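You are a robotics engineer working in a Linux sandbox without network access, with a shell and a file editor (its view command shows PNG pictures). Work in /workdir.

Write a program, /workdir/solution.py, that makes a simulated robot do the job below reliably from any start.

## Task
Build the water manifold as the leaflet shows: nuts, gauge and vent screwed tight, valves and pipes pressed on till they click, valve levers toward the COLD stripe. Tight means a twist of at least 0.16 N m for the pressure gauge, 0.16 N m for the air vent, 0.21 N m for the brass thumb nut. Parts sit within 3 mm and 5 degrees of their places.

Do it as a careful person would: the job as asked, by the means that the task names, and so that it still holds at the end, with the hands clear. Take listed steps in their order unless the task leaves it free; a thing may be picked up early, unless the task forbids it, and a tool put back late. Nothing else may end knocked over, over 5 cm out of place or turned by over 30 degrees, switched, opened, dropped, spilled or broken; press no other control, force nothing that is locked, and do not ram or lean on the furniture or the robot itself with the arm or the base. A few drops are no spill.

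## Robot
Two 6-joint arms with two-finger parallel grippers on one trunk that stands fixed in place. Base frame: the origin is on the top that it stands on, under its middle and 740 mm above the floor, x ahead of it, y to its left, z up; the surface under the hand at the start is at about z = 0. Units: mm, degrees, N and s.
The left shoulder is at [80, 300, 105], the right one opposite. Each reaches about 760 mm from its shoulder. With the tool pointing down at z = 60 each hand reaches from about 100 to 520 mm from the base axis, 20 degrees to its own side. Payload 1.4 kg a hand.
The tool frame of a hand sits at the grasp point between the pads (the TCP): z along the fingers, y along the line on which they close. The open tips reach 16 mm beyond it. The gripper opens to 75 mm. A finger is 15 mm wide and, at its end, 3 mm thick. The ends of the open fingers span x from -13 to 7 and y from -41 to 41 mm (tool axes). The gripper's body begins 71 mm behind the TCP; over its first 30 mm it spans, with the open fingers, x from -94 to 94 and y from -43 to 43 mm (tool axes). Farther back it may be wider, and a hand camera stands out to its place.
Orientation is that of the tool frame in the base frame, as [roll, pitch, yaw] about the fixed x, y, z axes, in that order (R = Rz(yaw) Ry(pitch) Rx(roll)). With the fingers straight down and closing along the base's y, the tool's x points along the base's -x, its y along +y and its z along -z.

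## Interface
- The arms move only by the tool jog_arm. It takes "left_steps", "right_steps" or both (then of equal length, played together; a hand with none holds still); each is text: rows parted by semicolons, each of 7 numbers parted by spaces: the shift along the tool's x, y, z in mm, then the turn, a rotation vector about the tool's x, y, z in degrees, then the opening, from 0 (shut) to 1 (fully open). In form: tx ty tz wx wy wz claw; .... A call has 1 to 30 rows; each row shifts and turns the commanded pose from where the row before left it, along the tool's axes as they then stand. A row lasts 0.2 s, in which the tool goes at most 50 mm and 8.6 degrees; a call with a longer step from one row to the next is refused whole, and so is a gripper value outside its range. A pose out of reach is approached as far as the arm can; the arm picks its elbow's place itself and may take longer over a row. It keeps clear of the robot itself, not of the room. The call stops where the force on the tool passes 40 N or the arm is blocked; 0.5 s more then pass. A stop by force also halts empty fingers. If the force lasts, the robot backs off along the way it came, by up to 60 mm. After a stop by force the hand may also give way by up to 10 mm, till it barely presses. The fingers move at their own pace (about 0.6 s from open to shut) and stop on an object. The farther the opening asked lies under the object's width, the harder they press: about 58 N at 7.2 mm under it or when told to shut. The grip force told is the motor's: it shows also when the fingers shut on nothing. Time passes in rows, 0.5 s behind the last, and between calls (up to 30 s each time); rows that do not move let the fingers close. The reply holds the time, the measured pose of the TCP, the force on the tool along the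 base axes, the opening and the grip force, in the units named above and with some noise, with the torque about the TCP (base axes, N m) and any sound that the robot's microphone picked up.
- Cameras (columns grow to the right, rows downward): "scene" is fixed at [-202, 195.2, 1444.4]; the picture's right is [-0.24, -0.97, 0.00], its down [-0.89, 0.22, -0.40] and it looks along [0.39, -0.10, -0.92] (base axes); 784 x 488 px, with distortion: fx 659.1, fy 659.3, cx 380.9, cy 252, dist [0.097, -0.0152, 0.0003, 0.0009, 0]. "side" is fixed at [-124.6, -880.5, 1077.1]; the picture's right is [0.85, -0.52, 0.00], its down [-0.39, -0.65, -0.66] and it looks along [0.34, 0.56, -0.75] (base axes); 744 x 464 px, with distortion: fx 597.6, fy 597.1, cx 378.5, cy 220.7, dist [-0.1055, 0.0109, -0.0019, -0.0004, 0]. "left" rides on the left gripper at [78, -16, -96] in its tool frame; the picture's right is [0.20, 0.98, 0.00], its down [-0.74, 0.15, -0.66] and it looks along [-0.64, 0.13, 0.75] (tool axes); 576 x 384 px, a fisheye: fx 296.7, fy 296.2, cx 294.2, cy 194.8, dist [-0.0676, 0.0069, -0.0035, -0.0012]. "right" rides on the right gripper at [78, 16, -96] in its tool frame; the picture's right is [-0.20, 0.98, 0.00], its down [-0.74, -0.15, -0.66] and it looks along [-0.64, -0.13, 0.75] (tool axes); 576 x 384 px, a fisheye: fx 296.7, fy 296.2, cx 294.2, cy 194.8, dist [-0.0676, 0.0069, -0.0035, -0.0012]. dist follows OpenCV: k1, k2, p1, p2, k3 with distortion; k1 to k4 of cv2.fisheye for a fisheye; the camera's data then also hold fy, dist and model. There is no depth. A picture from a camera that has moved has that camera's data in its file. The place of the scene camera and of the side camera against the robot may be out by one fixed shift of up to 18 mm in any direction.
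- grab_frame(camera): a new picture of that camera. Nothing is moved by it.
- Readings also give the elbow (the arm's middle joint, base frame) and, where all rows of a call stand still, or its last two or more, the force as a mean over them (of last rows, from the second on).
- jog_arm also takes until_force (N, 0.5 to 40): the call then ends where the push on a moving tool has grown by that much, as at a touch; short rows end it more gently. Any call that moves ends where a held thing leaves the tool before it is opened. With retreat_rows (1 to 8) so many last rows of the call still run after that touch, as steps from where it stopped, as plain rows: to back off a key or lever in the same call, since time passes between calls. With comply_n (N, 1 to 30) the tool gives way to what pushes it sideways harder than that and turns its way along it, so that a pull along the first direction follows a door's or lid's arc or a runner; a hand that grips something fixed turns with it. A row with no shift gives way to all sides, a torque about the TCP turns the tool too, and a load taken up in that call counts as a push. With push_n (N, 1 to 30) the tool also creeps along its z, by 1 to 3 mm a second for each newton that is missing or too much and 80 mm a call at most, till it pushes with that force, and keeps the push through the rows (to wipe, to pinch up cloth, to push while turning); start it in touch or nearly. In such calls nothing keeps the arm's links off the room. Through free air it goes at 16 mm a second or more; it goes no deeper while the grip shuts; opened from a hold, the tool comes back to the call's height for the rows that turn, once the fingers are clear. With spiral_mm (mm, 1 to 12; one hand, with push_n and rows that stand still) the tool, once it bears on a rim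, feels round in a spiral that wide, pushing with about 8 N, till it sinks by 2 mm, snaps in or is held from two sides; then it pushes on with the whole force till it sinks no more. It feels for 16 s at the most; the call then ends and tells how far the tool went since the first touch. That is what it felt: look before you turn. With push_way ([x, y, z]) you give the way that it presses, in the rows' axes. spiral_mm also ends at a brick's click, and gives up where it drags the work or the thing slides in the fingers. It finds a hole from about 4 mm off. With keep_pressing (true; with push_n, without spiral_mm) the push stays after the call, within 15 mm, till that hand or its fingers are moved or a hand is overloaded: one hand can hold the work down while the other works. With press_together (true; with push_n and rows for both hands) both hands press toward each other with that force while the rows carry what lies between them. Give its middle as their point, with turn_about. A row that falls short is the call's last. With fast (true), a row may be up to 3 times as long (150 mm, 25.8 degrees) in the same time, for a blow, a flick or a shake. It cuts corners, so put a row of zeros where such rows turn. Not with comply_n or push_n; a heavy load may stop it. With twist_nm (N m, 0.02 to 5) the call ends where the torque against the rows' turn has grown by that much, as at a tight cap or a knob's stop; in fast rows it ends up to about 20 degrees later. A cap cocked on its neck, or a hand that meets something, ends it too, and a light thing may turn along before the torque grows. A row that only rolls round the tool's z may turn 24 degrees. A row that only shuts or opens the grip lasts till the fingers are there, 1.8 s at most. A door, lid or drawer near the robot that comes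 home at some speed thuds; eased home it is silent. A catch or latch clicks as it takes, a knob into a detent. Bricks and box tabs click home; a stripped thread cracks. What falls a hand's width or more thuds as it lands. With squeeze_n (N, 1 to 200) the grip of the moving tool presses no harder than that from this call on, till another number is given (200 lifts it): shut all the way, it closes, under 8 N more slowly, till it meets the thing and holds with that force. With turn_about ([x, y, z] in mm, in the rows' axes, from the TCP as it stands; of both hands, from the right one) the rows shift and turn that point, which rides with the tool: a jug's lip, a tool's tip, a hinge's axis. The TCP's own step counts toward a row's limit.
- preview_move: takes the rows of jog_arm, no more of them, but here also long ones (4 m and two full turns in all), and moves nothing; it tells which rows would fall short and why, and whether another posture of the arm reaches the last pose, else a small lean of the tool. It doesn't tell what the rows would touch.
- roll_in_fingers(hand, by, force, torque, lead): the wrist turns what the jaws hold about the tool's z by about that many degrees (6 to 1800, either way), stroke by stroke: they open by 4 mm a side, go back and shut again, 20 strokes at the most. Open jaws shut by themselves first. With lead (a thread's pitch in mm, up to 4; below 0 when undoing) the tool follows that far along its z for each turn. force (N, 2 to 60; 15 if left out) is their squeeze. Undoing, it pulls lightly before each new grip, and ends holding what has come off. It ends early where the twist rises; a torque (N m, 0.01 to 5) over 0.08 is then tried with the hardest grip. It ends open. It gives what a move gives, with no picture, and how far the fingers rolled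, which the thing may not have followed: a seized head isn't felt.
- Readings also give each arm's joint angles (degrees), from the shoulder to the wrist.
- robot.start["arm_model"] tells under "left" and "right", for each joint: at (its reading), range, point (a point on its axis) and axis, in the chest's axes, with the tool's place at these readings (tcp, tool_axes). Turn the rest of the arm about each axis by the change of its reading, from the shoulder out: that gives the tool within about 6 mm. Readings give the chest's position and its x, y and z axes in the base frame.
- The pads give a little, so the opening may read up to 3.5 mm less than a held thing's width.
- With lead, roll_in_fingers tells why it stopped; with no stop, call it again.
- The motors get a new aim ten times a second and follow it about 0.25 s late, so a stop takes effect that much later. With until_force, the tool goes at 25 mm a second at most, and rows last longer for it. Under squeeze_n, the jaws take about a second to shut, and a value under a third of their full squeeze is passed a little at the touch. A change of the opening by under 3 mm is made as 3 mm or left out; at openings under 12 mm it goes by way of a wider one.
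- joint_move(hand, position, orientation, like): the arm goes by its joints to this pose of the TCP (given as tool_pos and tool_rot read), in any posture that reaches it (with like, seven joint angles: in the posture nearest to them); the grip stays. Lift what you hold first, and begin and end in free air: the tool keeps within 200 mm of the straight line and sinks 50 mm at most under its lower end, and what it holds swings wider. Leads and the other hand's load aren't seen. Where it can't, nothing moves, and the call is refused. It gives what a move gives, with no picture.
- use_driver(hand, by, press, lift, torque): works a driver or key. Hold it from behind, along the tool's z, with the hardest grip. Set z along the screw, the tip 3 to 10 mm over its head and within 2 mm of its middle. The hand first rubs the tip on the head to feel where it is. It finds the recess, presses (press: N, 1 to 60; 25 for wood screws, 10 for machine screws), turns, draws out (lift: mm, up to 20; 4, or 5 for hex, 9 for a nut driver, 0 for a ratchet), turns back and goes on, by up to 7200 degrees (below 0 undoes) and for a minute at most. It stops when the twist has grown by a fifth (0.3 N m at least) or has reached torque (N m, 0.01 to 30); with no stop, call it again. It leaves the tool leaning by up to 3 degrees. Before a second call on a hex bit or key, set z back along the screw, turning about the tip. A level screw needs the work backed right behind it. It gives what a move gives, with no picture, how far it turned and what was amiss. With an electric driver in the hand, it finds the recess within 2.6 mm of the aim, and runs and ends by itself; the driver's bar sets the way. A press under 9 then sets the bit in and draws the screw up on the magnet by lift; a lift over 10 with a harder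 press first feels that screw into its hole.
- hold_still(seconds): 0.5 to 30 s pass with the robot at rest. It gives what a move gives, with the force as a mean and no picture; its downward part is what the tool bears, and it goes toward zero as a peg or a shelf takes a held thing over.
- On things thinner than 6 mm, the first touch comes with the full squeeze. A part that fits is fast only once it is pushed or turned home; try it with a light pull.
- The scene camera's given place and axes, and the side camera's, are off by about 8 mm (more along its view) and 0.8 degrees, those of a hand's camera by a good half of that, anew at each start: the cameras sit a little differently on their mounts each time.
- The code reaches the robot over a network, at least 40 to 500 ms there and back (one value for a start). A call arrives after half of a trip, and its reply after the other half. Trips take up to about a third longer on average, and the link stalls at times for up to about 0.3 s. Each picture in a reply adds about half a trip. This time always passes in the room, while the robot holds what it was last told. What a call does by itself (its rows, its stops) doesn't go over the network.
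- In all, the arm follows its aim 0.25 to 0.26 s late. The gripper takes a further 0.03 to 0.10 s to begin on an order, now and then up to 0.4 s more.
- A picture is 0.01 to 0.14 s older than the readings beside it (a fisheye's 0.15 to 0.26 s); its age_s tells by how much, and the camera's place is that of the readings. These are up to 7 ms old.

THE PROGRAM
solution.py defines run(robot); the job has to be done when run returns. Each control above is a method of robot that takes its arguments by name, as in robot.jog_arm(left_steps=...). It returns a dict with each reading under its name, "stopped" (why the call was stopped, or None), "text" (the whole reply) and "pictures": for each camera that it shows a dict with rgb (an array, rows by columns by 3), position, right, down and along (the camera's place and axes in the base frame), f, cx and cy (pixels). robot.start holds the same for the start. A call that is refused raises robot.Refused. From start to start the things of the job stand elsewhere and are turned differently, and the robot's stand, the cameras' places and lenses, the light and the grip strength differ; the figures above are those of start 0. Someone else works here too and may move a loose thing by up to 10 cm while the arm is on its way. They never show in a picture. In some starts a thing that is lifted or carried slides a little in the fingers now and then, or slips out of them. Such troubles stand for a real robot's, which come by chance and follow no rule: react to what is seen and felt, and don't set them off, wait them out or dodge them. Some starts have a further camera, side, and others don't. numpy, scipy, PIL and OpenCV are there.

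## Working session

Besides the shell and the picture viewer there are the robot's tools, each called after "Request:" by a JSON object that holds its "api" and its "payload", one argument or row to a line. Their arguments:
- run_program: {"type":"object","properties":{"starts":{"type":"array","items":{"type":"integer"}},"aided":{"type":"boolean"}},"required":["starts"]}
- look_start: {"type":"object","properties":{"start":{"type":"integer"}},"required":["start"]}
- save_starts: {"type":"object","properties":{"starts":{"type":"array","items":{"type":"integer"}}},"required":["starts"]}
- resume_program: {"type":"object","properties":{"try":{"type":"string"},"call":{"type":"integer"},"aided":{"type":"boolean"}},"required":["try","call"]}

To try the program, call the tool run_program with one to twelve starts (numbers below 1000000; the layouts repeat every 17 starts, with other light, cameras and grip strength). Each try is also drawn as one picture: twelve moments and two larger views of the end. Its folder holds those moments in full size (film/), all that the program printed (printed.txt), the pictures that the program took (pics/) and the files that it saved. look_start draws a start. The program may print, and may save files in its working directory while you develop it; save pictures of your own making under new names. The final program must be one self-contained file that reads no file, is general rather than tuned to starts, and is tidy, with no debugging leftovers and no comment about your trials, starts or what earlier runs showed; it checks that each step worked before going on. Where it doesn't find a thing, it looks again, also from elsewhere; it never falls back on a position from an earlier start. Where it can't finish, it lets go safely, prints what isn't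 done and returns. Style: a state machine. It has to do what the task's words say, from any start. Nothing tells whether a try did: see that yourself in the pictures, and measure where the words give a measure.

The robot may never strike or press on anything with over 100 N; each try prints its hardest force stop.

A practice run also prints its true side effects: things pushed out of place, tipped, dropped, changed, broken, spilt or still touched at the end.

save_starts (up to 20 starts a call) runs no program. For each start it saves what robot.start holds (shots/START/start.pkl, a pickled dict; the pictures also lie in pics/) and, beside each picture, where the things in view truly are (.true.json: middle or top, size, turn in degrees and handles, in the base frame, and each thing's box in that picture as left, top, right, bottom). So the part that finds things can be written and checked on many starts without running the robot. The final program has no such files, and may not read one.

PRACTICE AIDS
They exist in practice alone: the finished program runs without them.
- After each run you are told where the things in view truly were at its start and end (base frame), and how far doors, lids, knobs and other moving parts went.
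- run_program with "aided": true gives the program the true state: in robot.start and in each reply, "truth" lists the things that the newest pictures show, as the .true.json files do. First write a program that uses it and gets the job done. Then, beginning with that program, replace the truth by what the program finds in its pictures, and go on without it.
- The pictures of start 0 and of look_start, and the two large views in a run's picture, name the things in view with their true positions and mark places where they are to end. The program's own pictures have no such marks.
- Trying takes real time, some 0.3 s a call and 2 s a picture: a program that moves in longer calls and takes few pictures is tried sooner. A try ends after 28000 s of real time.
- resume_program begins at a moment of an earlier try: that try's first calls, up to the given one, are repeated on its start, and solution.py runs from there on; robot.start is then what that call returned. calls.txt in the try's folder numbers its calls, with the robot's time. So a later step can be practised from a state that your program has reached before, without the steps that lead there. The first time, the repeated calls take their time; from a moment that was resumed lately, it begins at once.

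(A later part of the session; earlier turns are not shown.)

```bash
cd /workdir; cat src/08_bench.py
```

```text
# --------------------------------------------------------------------- what is on the table

CHART_STEP = 4
CHART = np.dstack([map_places()[::CHART_STEP, ::CHART_STEP], np.zeros(np.array(MAP_SHAPE) // CHART_STEP)])
OWN_SPACE = (CHART[..., 0] < 440) & (np.abs(CHART[..., 1]) < 390)
SURE = 0.45
LOOK_NOISE = np.diag([0.8, 0.8, 0.8, 0.4, 0.4, 0.4]) ** 2


def merged(*estimates):
    """The pose and the information that several pairs of pose and information come to."""
    base = estimates[0][0]
    total = sum(information for _, information in estimates)
    pull = sum(information @ untwist(inv(base) @ T) for T, information in estimates)
    return base @ twist(np.linalg.solve(total + 1e-3 * np.eye(6), pull)), total


@dataclass(eq=False)
class Part:
    """A loose part, and what the looks since it last moved have told about its pose.

    Where the last look had it sunk into the table, it is the arm that is off by as much. A bar's
    backing is how much more of its outline has been seen this way round than end for end.
    """
    kind: Kind
    pose: np.ndarray
    quality: float = 0.0
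    hole: tuple = None
    failures: int = 0
    sunk: float = 0.0
    backing: float = 0.0
    handled: bool = False
    information: np.ndarray = field(default_factory=lambda: np.zeros((6, 6)))

    @property
    def centre(self):
        return apply(self.pose, self.kind.middle)

    @property
    def body(self):
        return self.kind.solids, self.pose

    def askew(self, skew):
        """The pose to which fingers that come a little askew, by this rotation vector, turn the part."""
        pose = turned_about(self.centre, skew) @ self.pose
        lowest = [apply(T, self.kind.hull)[:, 2].min() for T in (self.pose, pose)]
        return shift(z=0.6 * (lowest[0] - lowest[1])) @ pose

    def move(self, pose, quality):
        self.pose, self.quality, self.sunk, self.information = pose, quality, 0.0, np.zeros((6, 6))

    def turn_by(self, symmetry):
        """Describes the same place of the part in another of its equal frames."""
        R = np.kron(np.eye(2), symmetry[:3, :3])
        R[:3, 3:] = np.radians(np.cross(symmetry[:3, 3], symmetry[:3, :3].T).T)
        self.pose, self.information = self.pose @ symmetry, R.T @ self.information @ R

    def turn_toward(self, pose, frames):
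        poses = self.pose @ frames
        turns = [gap(T, pose)[1] for T in poses] + 2 * angle_between(poses[:, :3, 2], pose[:3, 2])
        self.turn_by(frames[turns.argmin()])

    def update(self, sighting):
        kind, pose, told = self.kind, sighting.pose, sighting.fit.information
        estimates = [(pose, told @ np.linalg.inv(np.eye(6) + LOOK_NOISE @ told) + belief(pose, 30, 15))]
        distance, angle = gap(self.pose, pose)
        if distance < 7 and angle < 14:
            estimates.append((self.pose, 0.3 * self.information))
        else:
            self.quality = 0.0
        pose, self.information = merged(*estimates)
        rest, level = kind.resting(pose)
        if level:
            pose = merged((pose, self.information), (rest, belief(rest, (1e3, 1e3, 1.5), (0.3, 0.3, 1e3))))[0]
        self.sunk = max(0.0, -apply(pose, kind.hull)[:, 2].min())
        self.pose, self.quality = shift(z=self.sunk) @ pose, max(self.quality, sighting.quality)

    def clashes_with(self, other):
        """Whether this part and another one, or a sighting, claim the same room."""
        if CLAMP in (self.kind, other.kind) and NUT in (self.kind, other.kind):
            return False
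        mine = apply(self.pose, self.kind.middle + 0.6 * (self.kind.hull - self.kind.middle))
        theirs = apply(other.pose, other.kind.middle + 0.6 * (other.kind.hull - other.kind.middle))
        return norm(mine[:, None] - theirs).min() < 5


@dataclass(frozen=True)
class Joint:
    """How a part goes onto its seat. Heights are those of its foot above the seat.

    Out of line it first touches at the height entry; within the radius play it slips on. Led to the
    height probe, it is felt to be on if it gets below the height caught. A part that is laid is
    pushed by its bias along the plate's x, so that clamps stay off the coloured bands of the bars.
    A thread takes so many degrees and so much travel, and is then tried with a twist well over tight.
    """
    way: str
    entry: float
    probe: float
    caught: float
    play: float
    twist: float = 0.0
    degrees: float = 1.0
    travel: float = 0.0
    bias: float = 0.0


@dataclass(eq=False)
class Step:
    """One part of the leaflet. It is placed once the part is on its seat, and done once it is fast."""
    panel: int
    kind: Kind
    seat: np.ndarray
    joint: Joint
    carrier: "Step" = None
    placed: bool = False
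    fast: bool = False
    done: bool = False
    failures: int = 0
    fastenings: int = 0
    turned: float = 0.0
    skew: float = 0.0

    @property
    def flaw(self):
        """What the part has still to become, if anything."""
        return "fitted" if not self.placed else "fast" if not self.fast else "straight" * int(abs(self.skew) > 5)

    @property
    def rise(self):
        """How high the part still stands above its seat, by the turns that it has had."""
        return 0.0 if self.fast else self.joint.travel * max(1 - self.turned / self.joint.degrees, 0.0)

    def solids(self):
        return [solid.placed(self.seat) for solid in self.kind.solids]


def leaflet():
    rows, ends = ((RED, BAR_Y), (BLUE, -BAR_Y)), (-SADDLE_X, SADDLE_X)
    bars = {colour: Step(2, BARS[colour], shift(0, y, 13.7), Joint("lay", 27, 11, 19.5, 2.0, bias=0.6))
            for colour, y in rows}
    clamps = [Step(3, CLAMP, shift(x, 0, 41.8), Joint("lay", 25, 11, 16.5, 1.3, bias=2.5 * np.sign(x))) for x in ends]
    nuts = [Step(4, NUT, shift(x, 0, 53.8), Joint("screw", 13, 4, 8.2, 1.3, 0.36, 2190, 7.4)) for x in ends]
    nipple = Joint("screw", 11.5, 1, 8.6, 1.8, 0.4, 1068, 4.4)
    fittings = [Step(5, kind, shift(NIPPLE_X, y, 48), nipple, bars[colour])
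                for kind, (colour, y) in zip((VENT, GAUGE), rows)]
    valves = [Step(6 + (colour == BLUE), VALVES[colour], shift(x, y, 48), Joint("press", 19.5, 7, 13.5, 2.5),
                   bars[colour]) for colour, y in rows for x in STUB_XS]
    pipes = [Step(8, PIPES[valve.kind.solids[1].colour], shift(z=35) @ valve.seat, Joint("press", 21, 8, 13.5, 1.5),
                  valve) for valve in valves]
    return [*bars.values(), *clamps, *nuts, *fittings, *valves, *pipes]


class Chart:
    """Where the table has been seen to be bare, where it is blocked, and where a look may be worthwhile."""

    def __init__(self):
        self.seen, self.wood, self.ridges = np.zeros((3, *CHART.shape[:2]))
        self.stood_on = np.zeros(CHART.shape[:2], bool)
        self.interest = 1.0 * in_workspace(CHART)

    def note(self, view, bodies, weight=1.0):
        uv = view.project(CHART)
        shows = view.inside(uv, 8) & (sample(view.mask(bodies + view.cover, 5).astype(np.uint8), uv) == 0)
        trust = weight * shows * (unit(view.eye - CHART)[..., 2] - 0.35).clip(0)
        mm = view.focal[0] / max(view.eye[2], 250)
        light = np.log(cv2.GaussianBlur(view.rgb[..., 1].astype(np.float32), (0, 0), 1.8 * mm) + 4)
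        grooves = cv2.morphologyEx(light, cv2.MORPH_BLACKHAT, square(2 * round(7 * mm) + 1))
        self.seen += trust
        self.wood += trust * (view.colours(uv)[..., WOOD] > 0.5)
        self.ridges += trust * sample(cv2.GaussianBlur(np.minimum(grooves, 0.4), (0, 0), 5.5 * mm), uv)
        self.interest *= 1 - 0.9 * shows * sight_value(view.eye, CHART)

    def mark(self, bodies):
        """Notes that what hides the table here is no wall, and forgets what has been taken for the table."""
        fresh = (grown(height_map(bodies), 20)[::CHART_STEP, ::CHART_STEP] > 0) & ~self.stood_on
        self.seen[fresh] = self.wood[fresh] = self.ridges[fresh] = 0
        self.stood_on |= fresh

    def bare(self, speckled=False):
        """Where there is nothing but table. Specks and thin lines on it are mostly grain or shadow."""
        known = self.stood_on | (self.seen > 0)
        rough = ((self.wood < 0.6 * self.seen) | (self.ridges > 0.07 * self.seen)).astype(np.uint8)
        if speckled:
            rough &= cv2.dilate(cv2.morphologyEx(rough, cv2.MORPH_OPEN, square(3)), square(5))
        return known & (rough == 0)

    def blocked(self):
        """The leaflet, the walls and any other wide stretch that is not seen to be table."""
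        other = (~OWN_SPACE & ~self.stood_on & (self.wood <= 0.6 * self.seen)).astype(np.uint8)
        return cv2.morphologyEx(cv2.morphologyEx(other, cv2.MORPH_CLOSE, square(3)), cv2.MORPH_OPEN, square(7)) > 0

    def walls(self):
        """Heights of what blocks the table. They rise away from the robot, as a leaning leaflet does."""
        blocked = self.blocked()
        total = np.cumsum(blocked, 0)
        run = total - np.maximum.accumulate(np.where(blocked, 0, total), 0)
        heights = np.where(blocked, 40 + 1.7 * run * CHART_STEP * CELL, 0)
        return np.kron(heights, np.ones((CHART_STEP, CHART_STEP))).astype(np.float32)

    def wonder(self, place, radius):
        """Makes a look round a place worthwhile."""
        self.interest = np.maximum(self.interest, np.exp(-norm(CHART[..., :2] - place[:2]) / radius))


class Bench:
    """The plate with what has been built on it, the rack and the loose parts."""

    def __init__(self):
        self.plate, self.rack, self.loose, self.steps = None, None, [], leaflet()
        self.chart, self.dropped, self.mishaps, self.leeway = Chart(), set(), [], 0.0

    def assembly(self, without=()):
        """The solids of the plate and of all that is on it, in the plate's frame."""
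        return PLATE.solids + [solid for step in self.steps if step.placed and step not in without
                               for solid in step.solids]

    def built(self, without=()):
        return [] if self.plate is None else [(self.assembly(without), self.plate)]

    def bodies(self, without=()):
        rack = [] if self.rack is None else [(RACK_WOOD, self.rack)]
        return self.built(without) + rack + [part.body for part in self.loose if part not in without]

    def heights(self, without=()):
        """The height map of all but some loose parts or a step, in which things are slimmer by the leeway."""
        return np.maximum(-grown(-height_map(self.bodies(without)), self.leeway), self.chart.walls())

    def parts(self, kind):
        return [part for part in self.loose if part.kind is kind]

    def lacking(self, kind, quality=0.0):
        """How many more parts of a kind are needed than have been seen that well."""
        return (sum(step.kind is kind and not step.placed for step in self.steps)
                - sum(part.quality >= quality for part in self.parts(kind)))

    def lose(self, part):
        self.loose.remove(part)
        self.chart.wonder(part.centre, 110)

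    def drop(self, kind, place):
        self.dropped.add(kind)
        self.chart.wonder(place, 130)

    def on_plate(self, part):
        return (np.abs(apply(inv(self.plate), part.centre)[:2]) < (185, 95)).all()

    def absorb(self, view, reach):
        """Brings the known parts within reach of a view up to date, adds new ones, and returns both."""
        self.dropped = {kind for kind in self.dropped if self.lacking(kind, SURE) > 0}
        evidence = Evidence(view)
        if self.dropped or any(self.on_plate(part) and not part.hole for part in self.loose):
            evidence.explain(self.built())
        else:
            evidence.hide(view.mask(self.built(), 3))
        seen, doubted = self.find_rack(evidence, reach), {}
        for part in sorted((part for part in self.loose if not part.hole), key=lambda part: -part.kind.radius):
            if self.on_plate(part):
                evidence.show(view.mask([part.body], 2))
            sighting = Sighting(evidence, part.kind, Fit(part.pose, None))
            if sighting.visible > 0.3 and norm(part.centre - view.eye) < reach + part.kind.radius:
                sighting = examine(evidence, part.kind, part.pose, self.bodies([part]))
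                if not sighting.confirms(part):
                    doubted[part] = sighting
                    continue
                part.update(sighting)
                seen.append(part)
            evidence.hide(view.mask([part.body], 3))
        others = self.built() + [part.body for part in seen]
        needed = [step.kind for step in self.steps if not step.placed]
        pipes = [kind for kind in PIPES.values() if kind in self.dropped or kind in (part.kind for part in doubted)]
        odd = [part for part in doubted if part.failures or part.handled and not part.kind.resting(part.pose)[1]]
        fallen = (self.dropped | {part.kind for part in odd}) - set(BARS.values())
        ground = -grown(-height_map(self.bodies(doubted)), 5)
        for kinds in (BARS.values(), SMALL_KINDS + pipes):
            wanted = [kind for kind in kinds if kind in needed]
            for sighting in recognise(evidence, wanted, others, reach, fallen, ground):
                seen += self.admit(sighting, doubted)
        for part, sighting in doubted.items():
            if part in self.loose and part not in seen:
                if sighting.refuted:
                    self.lose(part)
                elif sighting.clear and sighting.quality > 0.6 * part.quality:
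                    part.update(sighting)
                    seen.append(part)
        seen = [part for part in seen if part in self.loose]
        for part in seen:
            if part.kind in BARS.values():
                self.find_inlet(evidence, part)
        self.chart.mark(self.bodies([part for part in self.loose if part.quality < SURE and not part.hole]))
        self.chart.note(view, self.bodies())
        return seen

    def admit(self, sighting, doubted):
        """Takes in a newly recognised part, unless one that has been seen better is in its place."""
        rivals = [part for part in self.loose if part.clashes_with(sighting)]
        if any(part.quality > 1.2 * sighting.quality and not (part in doubted and doubted[part].refuted)
               for part in rivals):
            return []
        if any(step.placed and Part(step.kind, self.plate @ step.seat).clashes_with(sighting) for step in self.steps):
            return []
        strays = [part for part, doubt in doubted.items()
                  if part.handled and doubt.refuted and norm(part.centre - sighting.centre) < 120]
        known = [part for part in rivals + strays if part.kind is sighting.kind]
        part = known[0] if known else Part(sighting.kind, sighting.pose)
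        self.loose = [other for other in self.loose if other not in (*rivals, part)] + [part]
        doubted.pop(part, None)
        before = part.pose
        part.move(sighting.pose, 0.0)
        part.update(sighting)
        if part.handled or part.backing:
            part.turn_toward(before, part.kind.likenesses)
        return [part]

    def find_inlet(self, evidence, bar):
        """Weighs one more look at which end of a bar is its inlet."""
        kept, flipped = (examine(evidence, bar.kind, T, self.bodies([bar]), (5, 3, 2)).fit
                         for T in bar.pose @ bar.kind.likenesses)
        bar.backing += kept.score * kept.count - flipped.score * flipped.count
        if bar.backing < 0:
            bar.turn_by(bar.kind.over)
            bar.backing *= -1

    def find_top(self, part):
        """Settles which side is the top of a clamp, nut or pipe, which look the same either way up.

        A clamp that is found on its edge has tipped off its nearest neighbour, with its top away from that.
        """
        top, ways = part.pose[:3, 2], [other.centre - part.centre for other in self.loose if other is not part]
        tipped = part.kind is CLAMP and not part.handled and abs(top[2]) < 0.5 and ways
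        if part.kind in (CLAMP, NUT, *PIPES.values()) and (top @ min(ways, key=norm) > 0 if tipped else top[2] < -0.5):
            part.turn_by(part.kind.over)

    def find_rack(self, evidence, reach):
        """Places the rack by the pipes that are still in it, and returns these if they are seen."""
        racked = [part for part in self.loose if part.hole]
        holes = RACK_HOLES if self.rack is None else tuple(sorted(part.hole for part in racked))
        if not holes:
            return []
        kind, view, sighting = rack_kind(holes), evidence.view, None
        others = self.built() + [part.body for part in self.loose if not part.hole]
        if self.rack is not None:
            sighting = Sighting(evidence, kind, Fit(self.rack, None))
            if sighting.visible > 0.4 and norm(self.rack[:3, 3] - view.eye) < reach + 80:
                prior = belief(self.rack, (15, 15, 2), (0.5, 0.5, 2))
                sighting = Sighting(evidence, kind, fit(view, kind.solids, self.rack, prior, others, (10, 6, 3, 2)))
            elif racked[0].quality > 0:
                evidence.hide(view.mask([part.body for part in racked], 4))
                return []
        if sighting is None or sighting.fit.count == 0 or sighting.share < 0.2:
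            if sighting is not None and sighting.fit.count and sighting.refuted and racked[0].quality > 0:
                self.chart.wonder(self.rack[:3, 3], 110)
                for part in racked:
                    part.quality = 0.0
            sighting = next((found for found in recognise(evidence, [kind], others, reach + 80)
                             if found.visible > 0.9), None)
        if sighting is None or not sighting.clear:
            return []
        if self.rack is None:
            racked = [Part(PIPES[hole[0]], sighting.pose, hole=hole) for hole in holes]
            self.loose += racked
        self.rack = levelled(sighting.pose)
        for part in racked:
            part.move(self.rack @ shift(*part.hole[1:], 8), max(sighting.quality, SURE))
            part.sunk = -sighting.pose[2, 3]
        evidence.hide(view.mask([part.body for part in racked], 3))
        return racked
```

```bash
cd /workdir; cat src/12_machine.py
```

```text
# ------------------------------------------------------------------------- the state machine

MOST_SETBACKS, MOST_ROBOT_SECONDS, MOST_REAL_SECONDS = 16, 4300.0, 25000.0
KNOWN_FLOOR, MOST_SKEW, MOST_MISSES, MOST_DRAGS = 48.0, 2.4, 3, 4
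EASY_RANGE, GRIP_RANGE = 560.0, 635.0


class State(enum.Enum):
    RISE = "take the hands up"
    CHART = "chart the table with the fixed camera"
    SURVEY = "find the plate"
    CALIBRATE = "look at the plate from all round, to learn where the arms and cameras truly are"
    CHOOSE = "choose the next step of the leaflet and a part for it"
    SEARCH = "look where missing parts may lie"
    INSPECT = "look closely at the chosen part"
    DRAG = "draw the chosen part nearer, if it lies too far for a grip"
    PICK = "take the chosen part"
    CARRY = "take the held part toward its seat, or to a stop on the table for another grip"
    ENTER = "bring the held part onto its seat"
    CHECK = "see that the part is on its seat"
    FASTEN = "screw or press a placed part home"
    ALIGN = "turn a valve's lever to where it belongs"
    RELOCATE = "find the plate again"
    RECOVER = "take stock after a setback"
    FINISH = "put down what is held, take the hands away and tell what is not done"
    END = "nothing more to do"


class Job:
    """Each state is run by the method of its name, which returns the next state."""

    def __init__(self, robot):
        self.robot, self.crew, self.began = robot, Fitter(robot), time.monotonic()
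        self.bench = self.crew.bench
        self.troubles = (Setback, robot.Refused, ValueError, IndexError, cv2.error)
        self.step = self.part = self.route = self.stroke = self.groping = self.attempt = self.calibration = None
        self.overviews, self.shots, self.inspected = [], [], set()
        self.shown_plate, self.charted = None, False
        self.setbacks = self.searches = self.plans = self.picks = self.misses = self.drags = 0

    def run(self):
        state = State.RISE
        while state is not State.END:
            try:
                state = getattr(self, state.name.lower())()
            except self.troubles as trouble:
                print(f"Setback in state {state.name}: {trouble}")
                self.setbacks += 1
                state = State.RELOCATE if isinstance(trouble, Astray) else State.RECOVER
            if state is not State.END and self.exhausted():
                state = State.FINISH

    def exhausted(self):
        return (self.setbacks > MOST_SETBACKS or time.monotonic() - self.began > MOST_REAL_SECONDS
                or self.crew.busy.reply["time_s"] > MOST_ROBOT_SECONDS)

    def nearest_hands(self, place):
        return sorted(self.crew.hands,
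                      key=lambda hand: norm(place - shoulder(hand.side)) - 60 * (hand is self.crew.busy))

    def rise(self):
        crew = self.crew
        self.overviews = [crew.overview(self.robot.start["pictures"]["scene"])]
        for hand in crew.hands:
            hand.follow([hand.q, raised(hand.q, 35), PARKED], lambda postures: True)
        return State.CHART

    def chart(self):
        crew, self.charted = self.crew, True
        self.overviews.append(crew.overview(self.robot.grab_frame(camera="scene")["pictures"]["scene"]))
        for view in self.overviews:
            self.bench.chart.note(view, [], 5.0)
        self.bench.plate = self.shown_plate = spot_plate(self.overviews)
        return State.CHOOSE

    def survey(self):
        hand = self.crew.go_exploring()
        if hand is None:
            return self.search_anew()
        view = self.crew.look(hand)
        self.bench.chart.note(view, [])
        self.bench.plate = spot_plate([view])
        return State.CHOOSE

    def calibrate(self):
        crew, bench, centre = self.crew, self.bench, self.bench.plate[:3, 3]
        hand, *later = [hand for hand in self.nearest_hands(centre) if not hand.calibrated]
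        shots, good = [], 0
        for bearing in np.arange(-90, 151, 60) + 25 * self.setbacks:
            if crew.go_and_face([hand], centre, (260, 340, 450), 25, bearing):
                shots.append((hand, hand.picture(), hand.q, hand.slack))
        hand.find_mount([shot[1] for shot in shots])
        if later:
            bench.plate = spot_plate(crew.view_of(*shot) for shot in shots[::2])
            if bench.plate is None:
                raise Setback("the plate is not where it seemed to be")
            self.calibration = Calibration(crew.hands, bench.plate)
        for shot in shots:
            view = crew.view_of(*shot)
            found = fit_plate(view, PLATE.solids, self.calibration.plate)
            good += found.score > 0.66 and self.calibration.update(hand, *shot[2:], view, found)
        if good < 2 and self.setbacks < 2:
            raise Setback(f"the {hand.name} camera does not make out the plate")
        bench.plate, hand.calibrated = self.calibration.plate, True
        self.shots += shots
        if not later:
            self.chart_anew()
        return State.CHOOSE

    def chart_anew(self):
        """Goes through all pictures so far again, now that it is known from where they were taken."""
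        bench = self.bench
        bench.chart = Chart()
        for view in self.overviews:
            if self.shown_plate is not None and gap(self.shown_plate, bench.plate)[0] < 60:
                view.pose = shift(*(bench.plate - self.shown_plate)[:3, 3]) @ view.pose
            bench.chart.note(view, bench.built(), 5.0)
        for shot in self.shots:
            bench.absorb(self.crew.view_of(*shot), 520)
        self.overviews, self.shots, self.setbacks = [], [], 0

    def choose(self):
        bench, todo = self.bench, [step for step in self.bench.steps if not step.done]
        if not self.charted:
            return State.CHART
        if bench.plate is None:
            return State.SURVEY
        if not all(hand.calibrated for hand in self.crew.hands):
            return State.CALIBRATE
        if not todo:
            return State.FINISH
        step = min(todo, key=lambda step: (step.panel, not step.placed, step.failures // 3,
                                           step.kind is VENT, -norm((bench.plate @ step.seat)[:2, 3])))
        self.step, self.picks = step, self.picks * (step is self.step)
        if step.placed:
            return State.CHECK if step.fast else State.FASTEN
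        self.part = min(bench.parts(step.kind), default=None, key=lambda part: (
            part.failures // 2, not bench.on_plate(part), shoulder_range(part.centre) - 200 * part.quality))
        if self.crew.floor > KNOWN_FLOOR and any(bench.lacking(other.kind, SURE) > 0 for other in todo):
            return State.SEARCH
        self.crew.floor = KNOWN_FLOOR
        return State.SEARCH if bench.lacking(step.kind) > 0 else self.fetch()

    def fetch(self):
        part = self.part
        return State.PICK if part.quality >= SURE and part.kind.radius < 100 and not part.failures else State.INSPECT

    def search(self):
        bench, hand = self.bench, self.crew.go_exploring()
        if hand is not None:
            bench.absorb(self.crew.look(hand), 560)
            return State.CHOOSE
        self.crew.floor = KNOWN_FLOOR
        if self.part is not None and (self.part.quality > 0 or not self.part.failures):
            return self.fetch()
        self.part = next((part for part in bench.loose if part not in self.inspected and part.failures < 2
                          and (part.quality < SURE or bench.lacking(part.kind) < 0)), None)
        return self.search_anew() if self.part is None else State.INSPECT

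    def search_anew(self):
        self.searches += 1
        self.bench.chart.interest = 1.0 * in_workspace(CHART)
        if self.step is not None:
            self.bench.dropped.add(self.step.kind)
        return State.CHOOSE if self.searches < 7 else State.FINISH

    def inspect(self):
        crew, bench, part = self.crew, self.bench, self.part
        size = 60 * (part.kind.radius > 100 or part.hole is not None)
        hand = crew.go_and_face(self.nearest_hands(part.centre), part.centre, size + np.array([200, 250, 320, 400]),
                                15 + 12 * (part.failures % 2), 110 * part.failures if part.failures else None)
        if hand is not None and part in bench.absorb(crew.look(hand), 470):
            self.inspected.add(part)
            return State.PICK if part.kind is self.step.kind else State.CHOOSE
        if part not in bench.loose:
            return State.CHOOSE
        if part.failures % 3 == 2 and not part.hole:
            bench.lose(part)
        raise Setback(f"the {part.kind.name} is not made out")

    def drag(self):
        self.drags += 1
        self.inspected.discard(self.part)
        self.crew.drag(*self.stroke)
        return State.INSPECT

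    def plan_drag(self, part):
        """The hand, the part and the tool poses for drawing a far part nearer, or None."""
        if part.kind not in SMALL_KINDS or shoulder_range(part.centre) < EASY_RANGE or self.drags >= MOST_DRAGS:
            return None
        hand = min(self.crew.hands, key=lambda hand: norm(part.centre - shoulder(hand.side)))
        tools = drag_stroke(self.bench, hand.arm, part)
        return None if tools is None else (hand, part, tools)

    def pick(self):
        crew, bench, part, kind = self.crew, self.bench, self.part, self.part.kind
        bench.find_top(part)
        bench.leeway = 0.0
        self.route = Route(bench, crew.hands, part, self.step, bold=part.failures > 2)
        self.stroke = self.plan_drag(part)
        too_far = self.stroke and shoulder_range(part.centre) > GRIP_RANGE - 30 * part.failures
        plan = None if too_far else self.route.pick(crew.busy)
        if plan is None and part not in self.inspected:
            return State.INSPECT
        if plan is None and self.stroke:
            return State.DRAG
        if plan is None and kind.radius < 100 and (part.failures > 3 or bench.on_plate(part)):
            plan = self.route.pinch()
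        if plan is None:
            raise Setback(f"there is no way to grip the {kind.name}")
        hand, aligned = plan.hand, part.pose @ plan.symmetry
        planned = part.askew(plan.skew) @ plan.symmetry @ plan.hold
        self.attempt = hand, planned
        crew.go_above(hand, hovering(hand.arm, planned, top_of(kind, part.pose)),
                      widest_opening(self.route.terrains[hand], planned, plan.width))
        seen = part in bench.absorb(crew.look(hand), 240)
        if part not in bench.loose:
            return State.CHOOSE
        if not seen and part not in self.inspected:
            return State.INSPECT
        part.turn_toward(aligned, kind.symmetries)
        tool, terrain = part.askew(plan.skew) @ plan.hold, self.route.terrain(hand)
        cramped = pose_costs(terrain, lifted(tool, np.arange(3.0)), plan.width - np.array([0, 2, 3]), 0.0,
                             draw_of(part) - 3).min() >= NEVER
        if cramped or max(gap(tool, planned)) > (16 if self.plans % 5 < 2 else 30):
            self.inspected.add(part)
            self.plans += 1
            if self.plans % 5 == 0:
                raise Setback(f"no planned grip fits the {kind.name}")
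            return State.PICK
        self.picks, self.plans = self.picks + 1, 0
        if self.picks % 8 == 0:
            raise Setback(f"the {kind.name} gets no nearer to its seat")
        self.inspected.discard(part)
        crew.take(part, plan, terrain)
        self.groping, self.attempt, self.misses = None, None, MOST_MISSES * plan.makeshift
        return State.CARRY

    def carry(self):
        crew, hold, step = self.crew, self.crew.hold, self.step
        crew.look(hold.hand)
        unclear = hold.score < 0.3 and self.picks < 3
        stop, symmetry = self.route.put(hold.hand, hold.grasp, hold.width, self.misses < MOST_MISSES and not unclear)
        if symmetry is None:
            crew.let_go()
            raise Setback(f"there is no place to put the {step.kind.name}")
        hold.grasp = hold.grasp @ inv(symmetry)
        if stop is None:
            return State.ENTER
        self.attempt = hold.hand, hold.tool_for(stop[0])
        crew.set_down(*stop)
        self.attempt = None
        return State.PICK if hold.part.quality >= SURE and not unclear else State.INSPECT

    def enter(self):
        crew, hold, step, joint = self.crew, self.crew.hold, self.step, self.step.joint
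        self.misses += 1
        if joint.way == "screw":
            crew.face_thread(step)
        before, tool = hold.grasp, hold.tool_for(self.bench.plate @ step.seat)
        self.attempt = hold.hand, tool
        crew.go_above(hold.hand, leaned(hold.hand.arm, shift(z=joint.entry + 6) @ tool))
        view = crew.look(hold.hand)
        seat, (slid, swung) = crew.sight_seat(view, step), gap(before, hold.grasp)
        if slid > 4 or swung > 6:
            self.groping = self.attempt = None
            return State.CARRY
        if self.groping is None or slid > 1.5:
            self.groping = Groping(joint.play, seat[:3, 3] - view.eye)
        for _ in range(4):
            felt = crew.peck(joint, seat, self.groping)
            if felt is not None:
                if {"lay": crew.lay, "press": crew.press, "screw": crew.screw_on}[joint.way](step, felt):
                    step.placed, self.attempt = True, None
                    crew.release([step])
                    return State.CHECK
                crew.back_off(joint, hold.tool_for(felt))
        self.attempt = None
        raise Setback(f"the {step.kind.name} does not go onto its seat")

    def check(self):
        bench, step = self.bench, self.step
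        sighting, off = self.crew.see_placed(step)
        if sighting.refuted and sighting.fit.score < 0.45:
            step.placed, step.fast, step.turned, step.fastenings, self.part = False, False, 0.0, 0, None
            bench.drop(step.kind, sighting.centre)
            raise Setback(f"the {step.kind.name} is not on its seat")
        if not step.fast:
            return State.FASTEN
        step.skew = off[5] * (step.kind in VALVES.values())
        if abs(step.skew) > MOST_SKEW + 1.5 * (step.fastenings > 2) and step.fastenings < 7:
            return State.ALIGN
        return self.tick_off()

    def fasten(self):
        step = self.step
        step.fastenings += 1
        if step.fastenings > 3:
            return self.tick_off()
        (self.crew.screw_down if step.joint.way == "screw" else self.crew.thumb)(step)
        return State.CHECK

    def align(self):
        self.step.fastenings += 1
        self.crew.align(self.step)
        return State.CHECK

    def tick_off(self):
        bench, step = self.bench, self.step
        step.done, self.crew.plate_confirmed, self.part = True, False, None
        self.setbacks = self.searches = self.picks = self.drags = 0
        for hand in self.crew.hands:
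            hand.arm.wariness = 0.0
        if all(other.placed for other in bench.steps if other.kind is step.kind):
            for surplus in bench.parts(step.kind):
                bench.lose(surplus)
        return State.CHOOSE

    def relocate(self):
        crew, bench, centre = self.crew, self.bench, self.bench.plate[:3, 3]
        hands = [crew.hold.hand] if crew.hold else self.nearest_hands(centre)
        hand = crew.go_and_face(hands, centre, (360, 430, 500), 25, 70 * (self.setbacks - 1))
        if hand is None:
            raise Setback("no camera gets a view of the plate")
        view = crew.look(hand)
        found = max((fit_plate(view, bench.assembly(), T) for T in (bench.plate, spot_plate([view])) if T is not None),
                    key=lambda each: each.score)
        if found.score < 0.42:
            raise Astray("the plate is not made out")
        bench.plate, crew.plate_confirmed = levelled(found.pose), True
        return State.RECOVER

    def recover(self):
        crew, bench, hold = self.crew, self.bench, self.crew.hold
        for failed in (self.step, self.part):
            if failed is not None:
                failed.failures += 1
        bench.mishaps += [self.attempt] * (self.attempt is not None)
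        self.attempt = None
        if hold is not None:
            hold.hand.play([hold.hand.aim], rest=True)
            if not hold.empty:
                self.route = Route(bench, crew.hands, hold.part, self.step)
                return State.CARRY
            bench.drop(hold.part.kind, hold.pose[:3, 3])
            crew.hold = None
            hold.hand.carry(0.0, np.zeros(3))
        if crew.busy.opening == 0:
            crew.busy.relax()
            crew.busy.set_opening(opening_for(crew.busy.width, 15))
        return State.CHOOSE

    def finish(self):
        crew = self.crew
        for action in (self.put_away, crew.let_go, *(functools.partial(crew.park, hand) for hand in crew.hands)):
            try:
                action()
            except self.troubles as trouble:
                print(f"Setback while clearing up: {trouble}")
        undone = [step for step in self.bench.steps if step.flaw]
        for step in undone:
            print(f"Not done: the {step.kind.name} of panel {step.panel} is not {step.flaw}.")
        if not undone:
            print("The manifold is built.")
        return State.END

    def put_away(self):
        hold = self.crew.hold
        if hold is not None and not hold.empty:
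            stop, symmetry = self.route.put(hold.hand, hold.grasp, hold.width, seat_allowed=False)
            if stop is not None:
                hold.grasp = hold.grasp @ inv(symmetry)
                self.crew.set_down(*stop)


def run(robot):
    Job(robot).run()
```

```bash
cd /workdir; for n in 324 325 326 327 328 329 330 331; do echo "== $n"; grep -E "##|DROP|GIVEUP" runs/021_start$n/say.txt | cut -c1-170 | head -24; tail -2 runs/021_start$n/say.txt | cut -c1-200; done
```

```text
== 324
[298]    DROP red valve [-52.0, -20.7, 111.9]
[358]    DROP red valve [-59.7, -11.1, 111.0]
[552]    DROP red valve [-52.5, -24.8, 106.5]
[698]    DROP red valve [-56.6, -11.0, 139.9]
[752]   ## Setback the red valve is not made out 
[758]   ## Setback the red valve is not made out 
[771]   ## Setback the red valve gets no nearer to its seat 
[972]    DROP blue valve [80.6, 33.1, 153.1]
[1120]   ## Setback the blue valve is upside down 
[1150]   ## Setback the blue valve gets no nearer to its seat 
[1156] Not done: the blue pipe of panel 99 is not fitted.
[1156] END cpu 164 MB 225 pics 123
== 325
[347]    DROP vent [26.2, 12.2, 120.3]
[359]   ## Setback the vent is not made out 
[370]   ## Setback the vent is not made out 
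[381]   ## Setback the vent is not made out 
[385]   ## Setback the vent is not made out 
[389]   ## Setback the vent is not made out 
[419]    DROP vent [-4.7, 5.8, 129.0]
[646]    DROP gauge [-12.5, -22.8, 144.6]
[654]   ## Setback the gauge is not made out 
[662]   ## Setback the gauge is not made out 
[669]   ## Setback the gauge is not made out 
[746]   ## Setback the fingers did not get hold of the gauge 
[847]    DROP gauge [-62.3, 13.9, 154.1]
[866]   ## Setback the gauge is not made out 
[870]   ## Setback the gauge is not made out 
[923]   ## Setback the gauge gets no nearer to its seat 
[949]   ## Setback the fingers did not get hold of the gauge 
[1180] Not done: the blue pipe of panel 99 is not fitted.
[1180] END cpu 198 MB 242 pics 126
== 326
[338]    DROP nut [-92.4, -3.0, 145.7]
[423]    DROP nut [-14.4, 8.0, 121.0]
[586]    DROP nut [-44.5, 13.1, 121.8]
[772]   ## Setback the nut does not come up 
[795]   ## Setback the nut gets no nearer to its seat 
[833]   ## Setback the clamp is not made out 
[905]    DROP clamp [7.2, -31.2, 113.3]
[970]    DROP clamp [-25.8, -5.1, 101.3]
[990]   ## Setback the clamp is not made out 
[1035]    DROP clamp [98.4, 11.1, 114.3]
[1145]    DROP red valve [25.0, 22.0, 112.6]
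[1160] Not done: the blue pipe of panel 99 is not fitted.
[1160] END cpu 257 MB 232 pics 144
== 327
[344]    DROP blue valve [-68.9, 7.7, 109.6]
[377]   ## Setback the fingers did not get hold of the blue valve 
[415]   ## Setback the fingers did not get hold of the blue valve 
[469]    DROP blue valve [89.1, 51.2, 128.7]
[516]   ## Setback the fingers did not get hold of the blue valve 
[532]   ## Setback the blue valve gets no nearer to its seat 
[658]    DROP red valve [-85.7, 0.7, 123.1]
[758]    DROP red valve [-88.0, -22.4, 132.6]
[831]   ## Setback the red valve is upside down 
[854]   ## Setback the red valve gets no nearer to its seat 
[935]    DROP blue pipe [64.1, -12.1, 169.8]
[956]   ## Setback there is no way to grip the blue pipe 
[973]   ## Setback there is no way to grip the blue pipe 
[996]    DROP blue pipe [60.1, -11.8, 173.2]
[1012]   ## Setback there is no way to grip the blue pipe 
[1029]   ## Setback there is no way to grip the blue pipe 
[1156] Not done: the blue pipe of panel 99 is not fitted.
[1156] END cpu 199 MB 232 pics 131
== 328
[313]   ## Setback the fingers did not get hold of the red valve 
[394]    DROP red valve [36.1, 19.0, 138.6]
[533]   ## Setback the red valve gets no nearer to its seat 
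[558]    DROP red valve [-3.0, -26.1, 116.3]
[649]   ## Setback the fingers did not get hold of the red valve 
[700]   ## Setback the red valve does not come up 
[714]   ## Setback the red valve is not made out 
[923]    DROP red valve [-44.9, -11.4, 118.2]
[1001]    DROP red valve [105.2, -9.2, 139.5]
[1110]   ## Setback the red valve gets no nearer to its seat 
[1161] Not done: the blue pipe of panel 99 is not fitted.
[1161] END cpu 222 MB 228 pics 125
== 329
[301]    DROP vent [-52.4, 1.9, 114.5]
[417]    DROP vent [85.8, -12.2, 120.8]
[495]   ## Setback the vent gets no nearer to its seat 
[677]    DROP gauge [-16.7, -13.9, 148.6]
[696]   ## Setback the gauge is not made out 
[817]    DROP gauge [55.9, 29.7, 138.0]
[907]   ## Setback the gauge is not made out 
[924]   ## Setback the gauge is not made out 
[942]   ## Setback the gauge is not made out 
[1012]   ## Setback the gauge is not made out 
[1020]   ## Setback the gauge is not made out 
[1098]   ## Setback the gauge gets no nearer to its seat 
[1173] Not done: the blue pipe of panel 99 is not fitted.
[1173] END cpu 253 MB 241 pics 119
== 330
[342]    DROP nut [-47.9, 10.9, 119.5]
[356]   ## Setback the nut is not made out 
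[427]    DROP nut [-78.1, 5.9, 136.3]
[506]    DROP nut [-21.3, -6.0, 114.5]
[577]   ## Setback the nut gets no nearer to its seat 
[676]    DROP clamp [-16.4, 0.9, 134.5]
[743]    DROP clamp [72.9, 8.6, 110.2]
[783]   ## Setback the clamp is not made out 
[793]   ## Setback the clamp is not made out 
[947]   ## Setback the clamp is not made out 
[965]   ## Setback the clamp is not made out 
[1032]   ## Setback the clamp is not made out 
[1038]   ## Setback the clamp is not made out 
[1053]   ## Setback the clamp is not made out 
[1137]    DROP clamp [-5.2, 1.6, 131.6]
[1144]   ## Setback the clamp is not made out 
[1151]   ## Setback the clamp is not made out 
[1162] Not done: the blue pipe of panel 99 is not fitted.
[1162] END cpu 224 MB 228 pics 124
== 331
[269]   ## Setback the left arm would meet the robot 
[275]   ## Setback the left arm would meet the robot 
[586]    DROP red valve [53.0, -17.0, 120.8]
[684]    DROP red valve [-68.6, 0.5, 125.7]
[767]    DROP blue pipe [77.6, -7.4, 149.1]
[808]    DROP blue pipe [44.9, -22.4, 139.6]
[852]   ## Setback the fingers did not get hold of the blue pipe 
[862]   ## Setback there is no way to grip the blue pipe 
[998]    DROP blue valve [58.1, -9.5, 106.1]
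[1057]   ## Setback the left arm did not get there: stopped in row 18 (left hand): the held thing left the tool; the commanded pose is now the measured one 
[1146]    DROP blue valve [-86.8, 2.0, 132.5]
[1156] Not done: the blue pipe of panel 99 is not fitted.
[1156] END cpu 163 MB 235 pics 121
```

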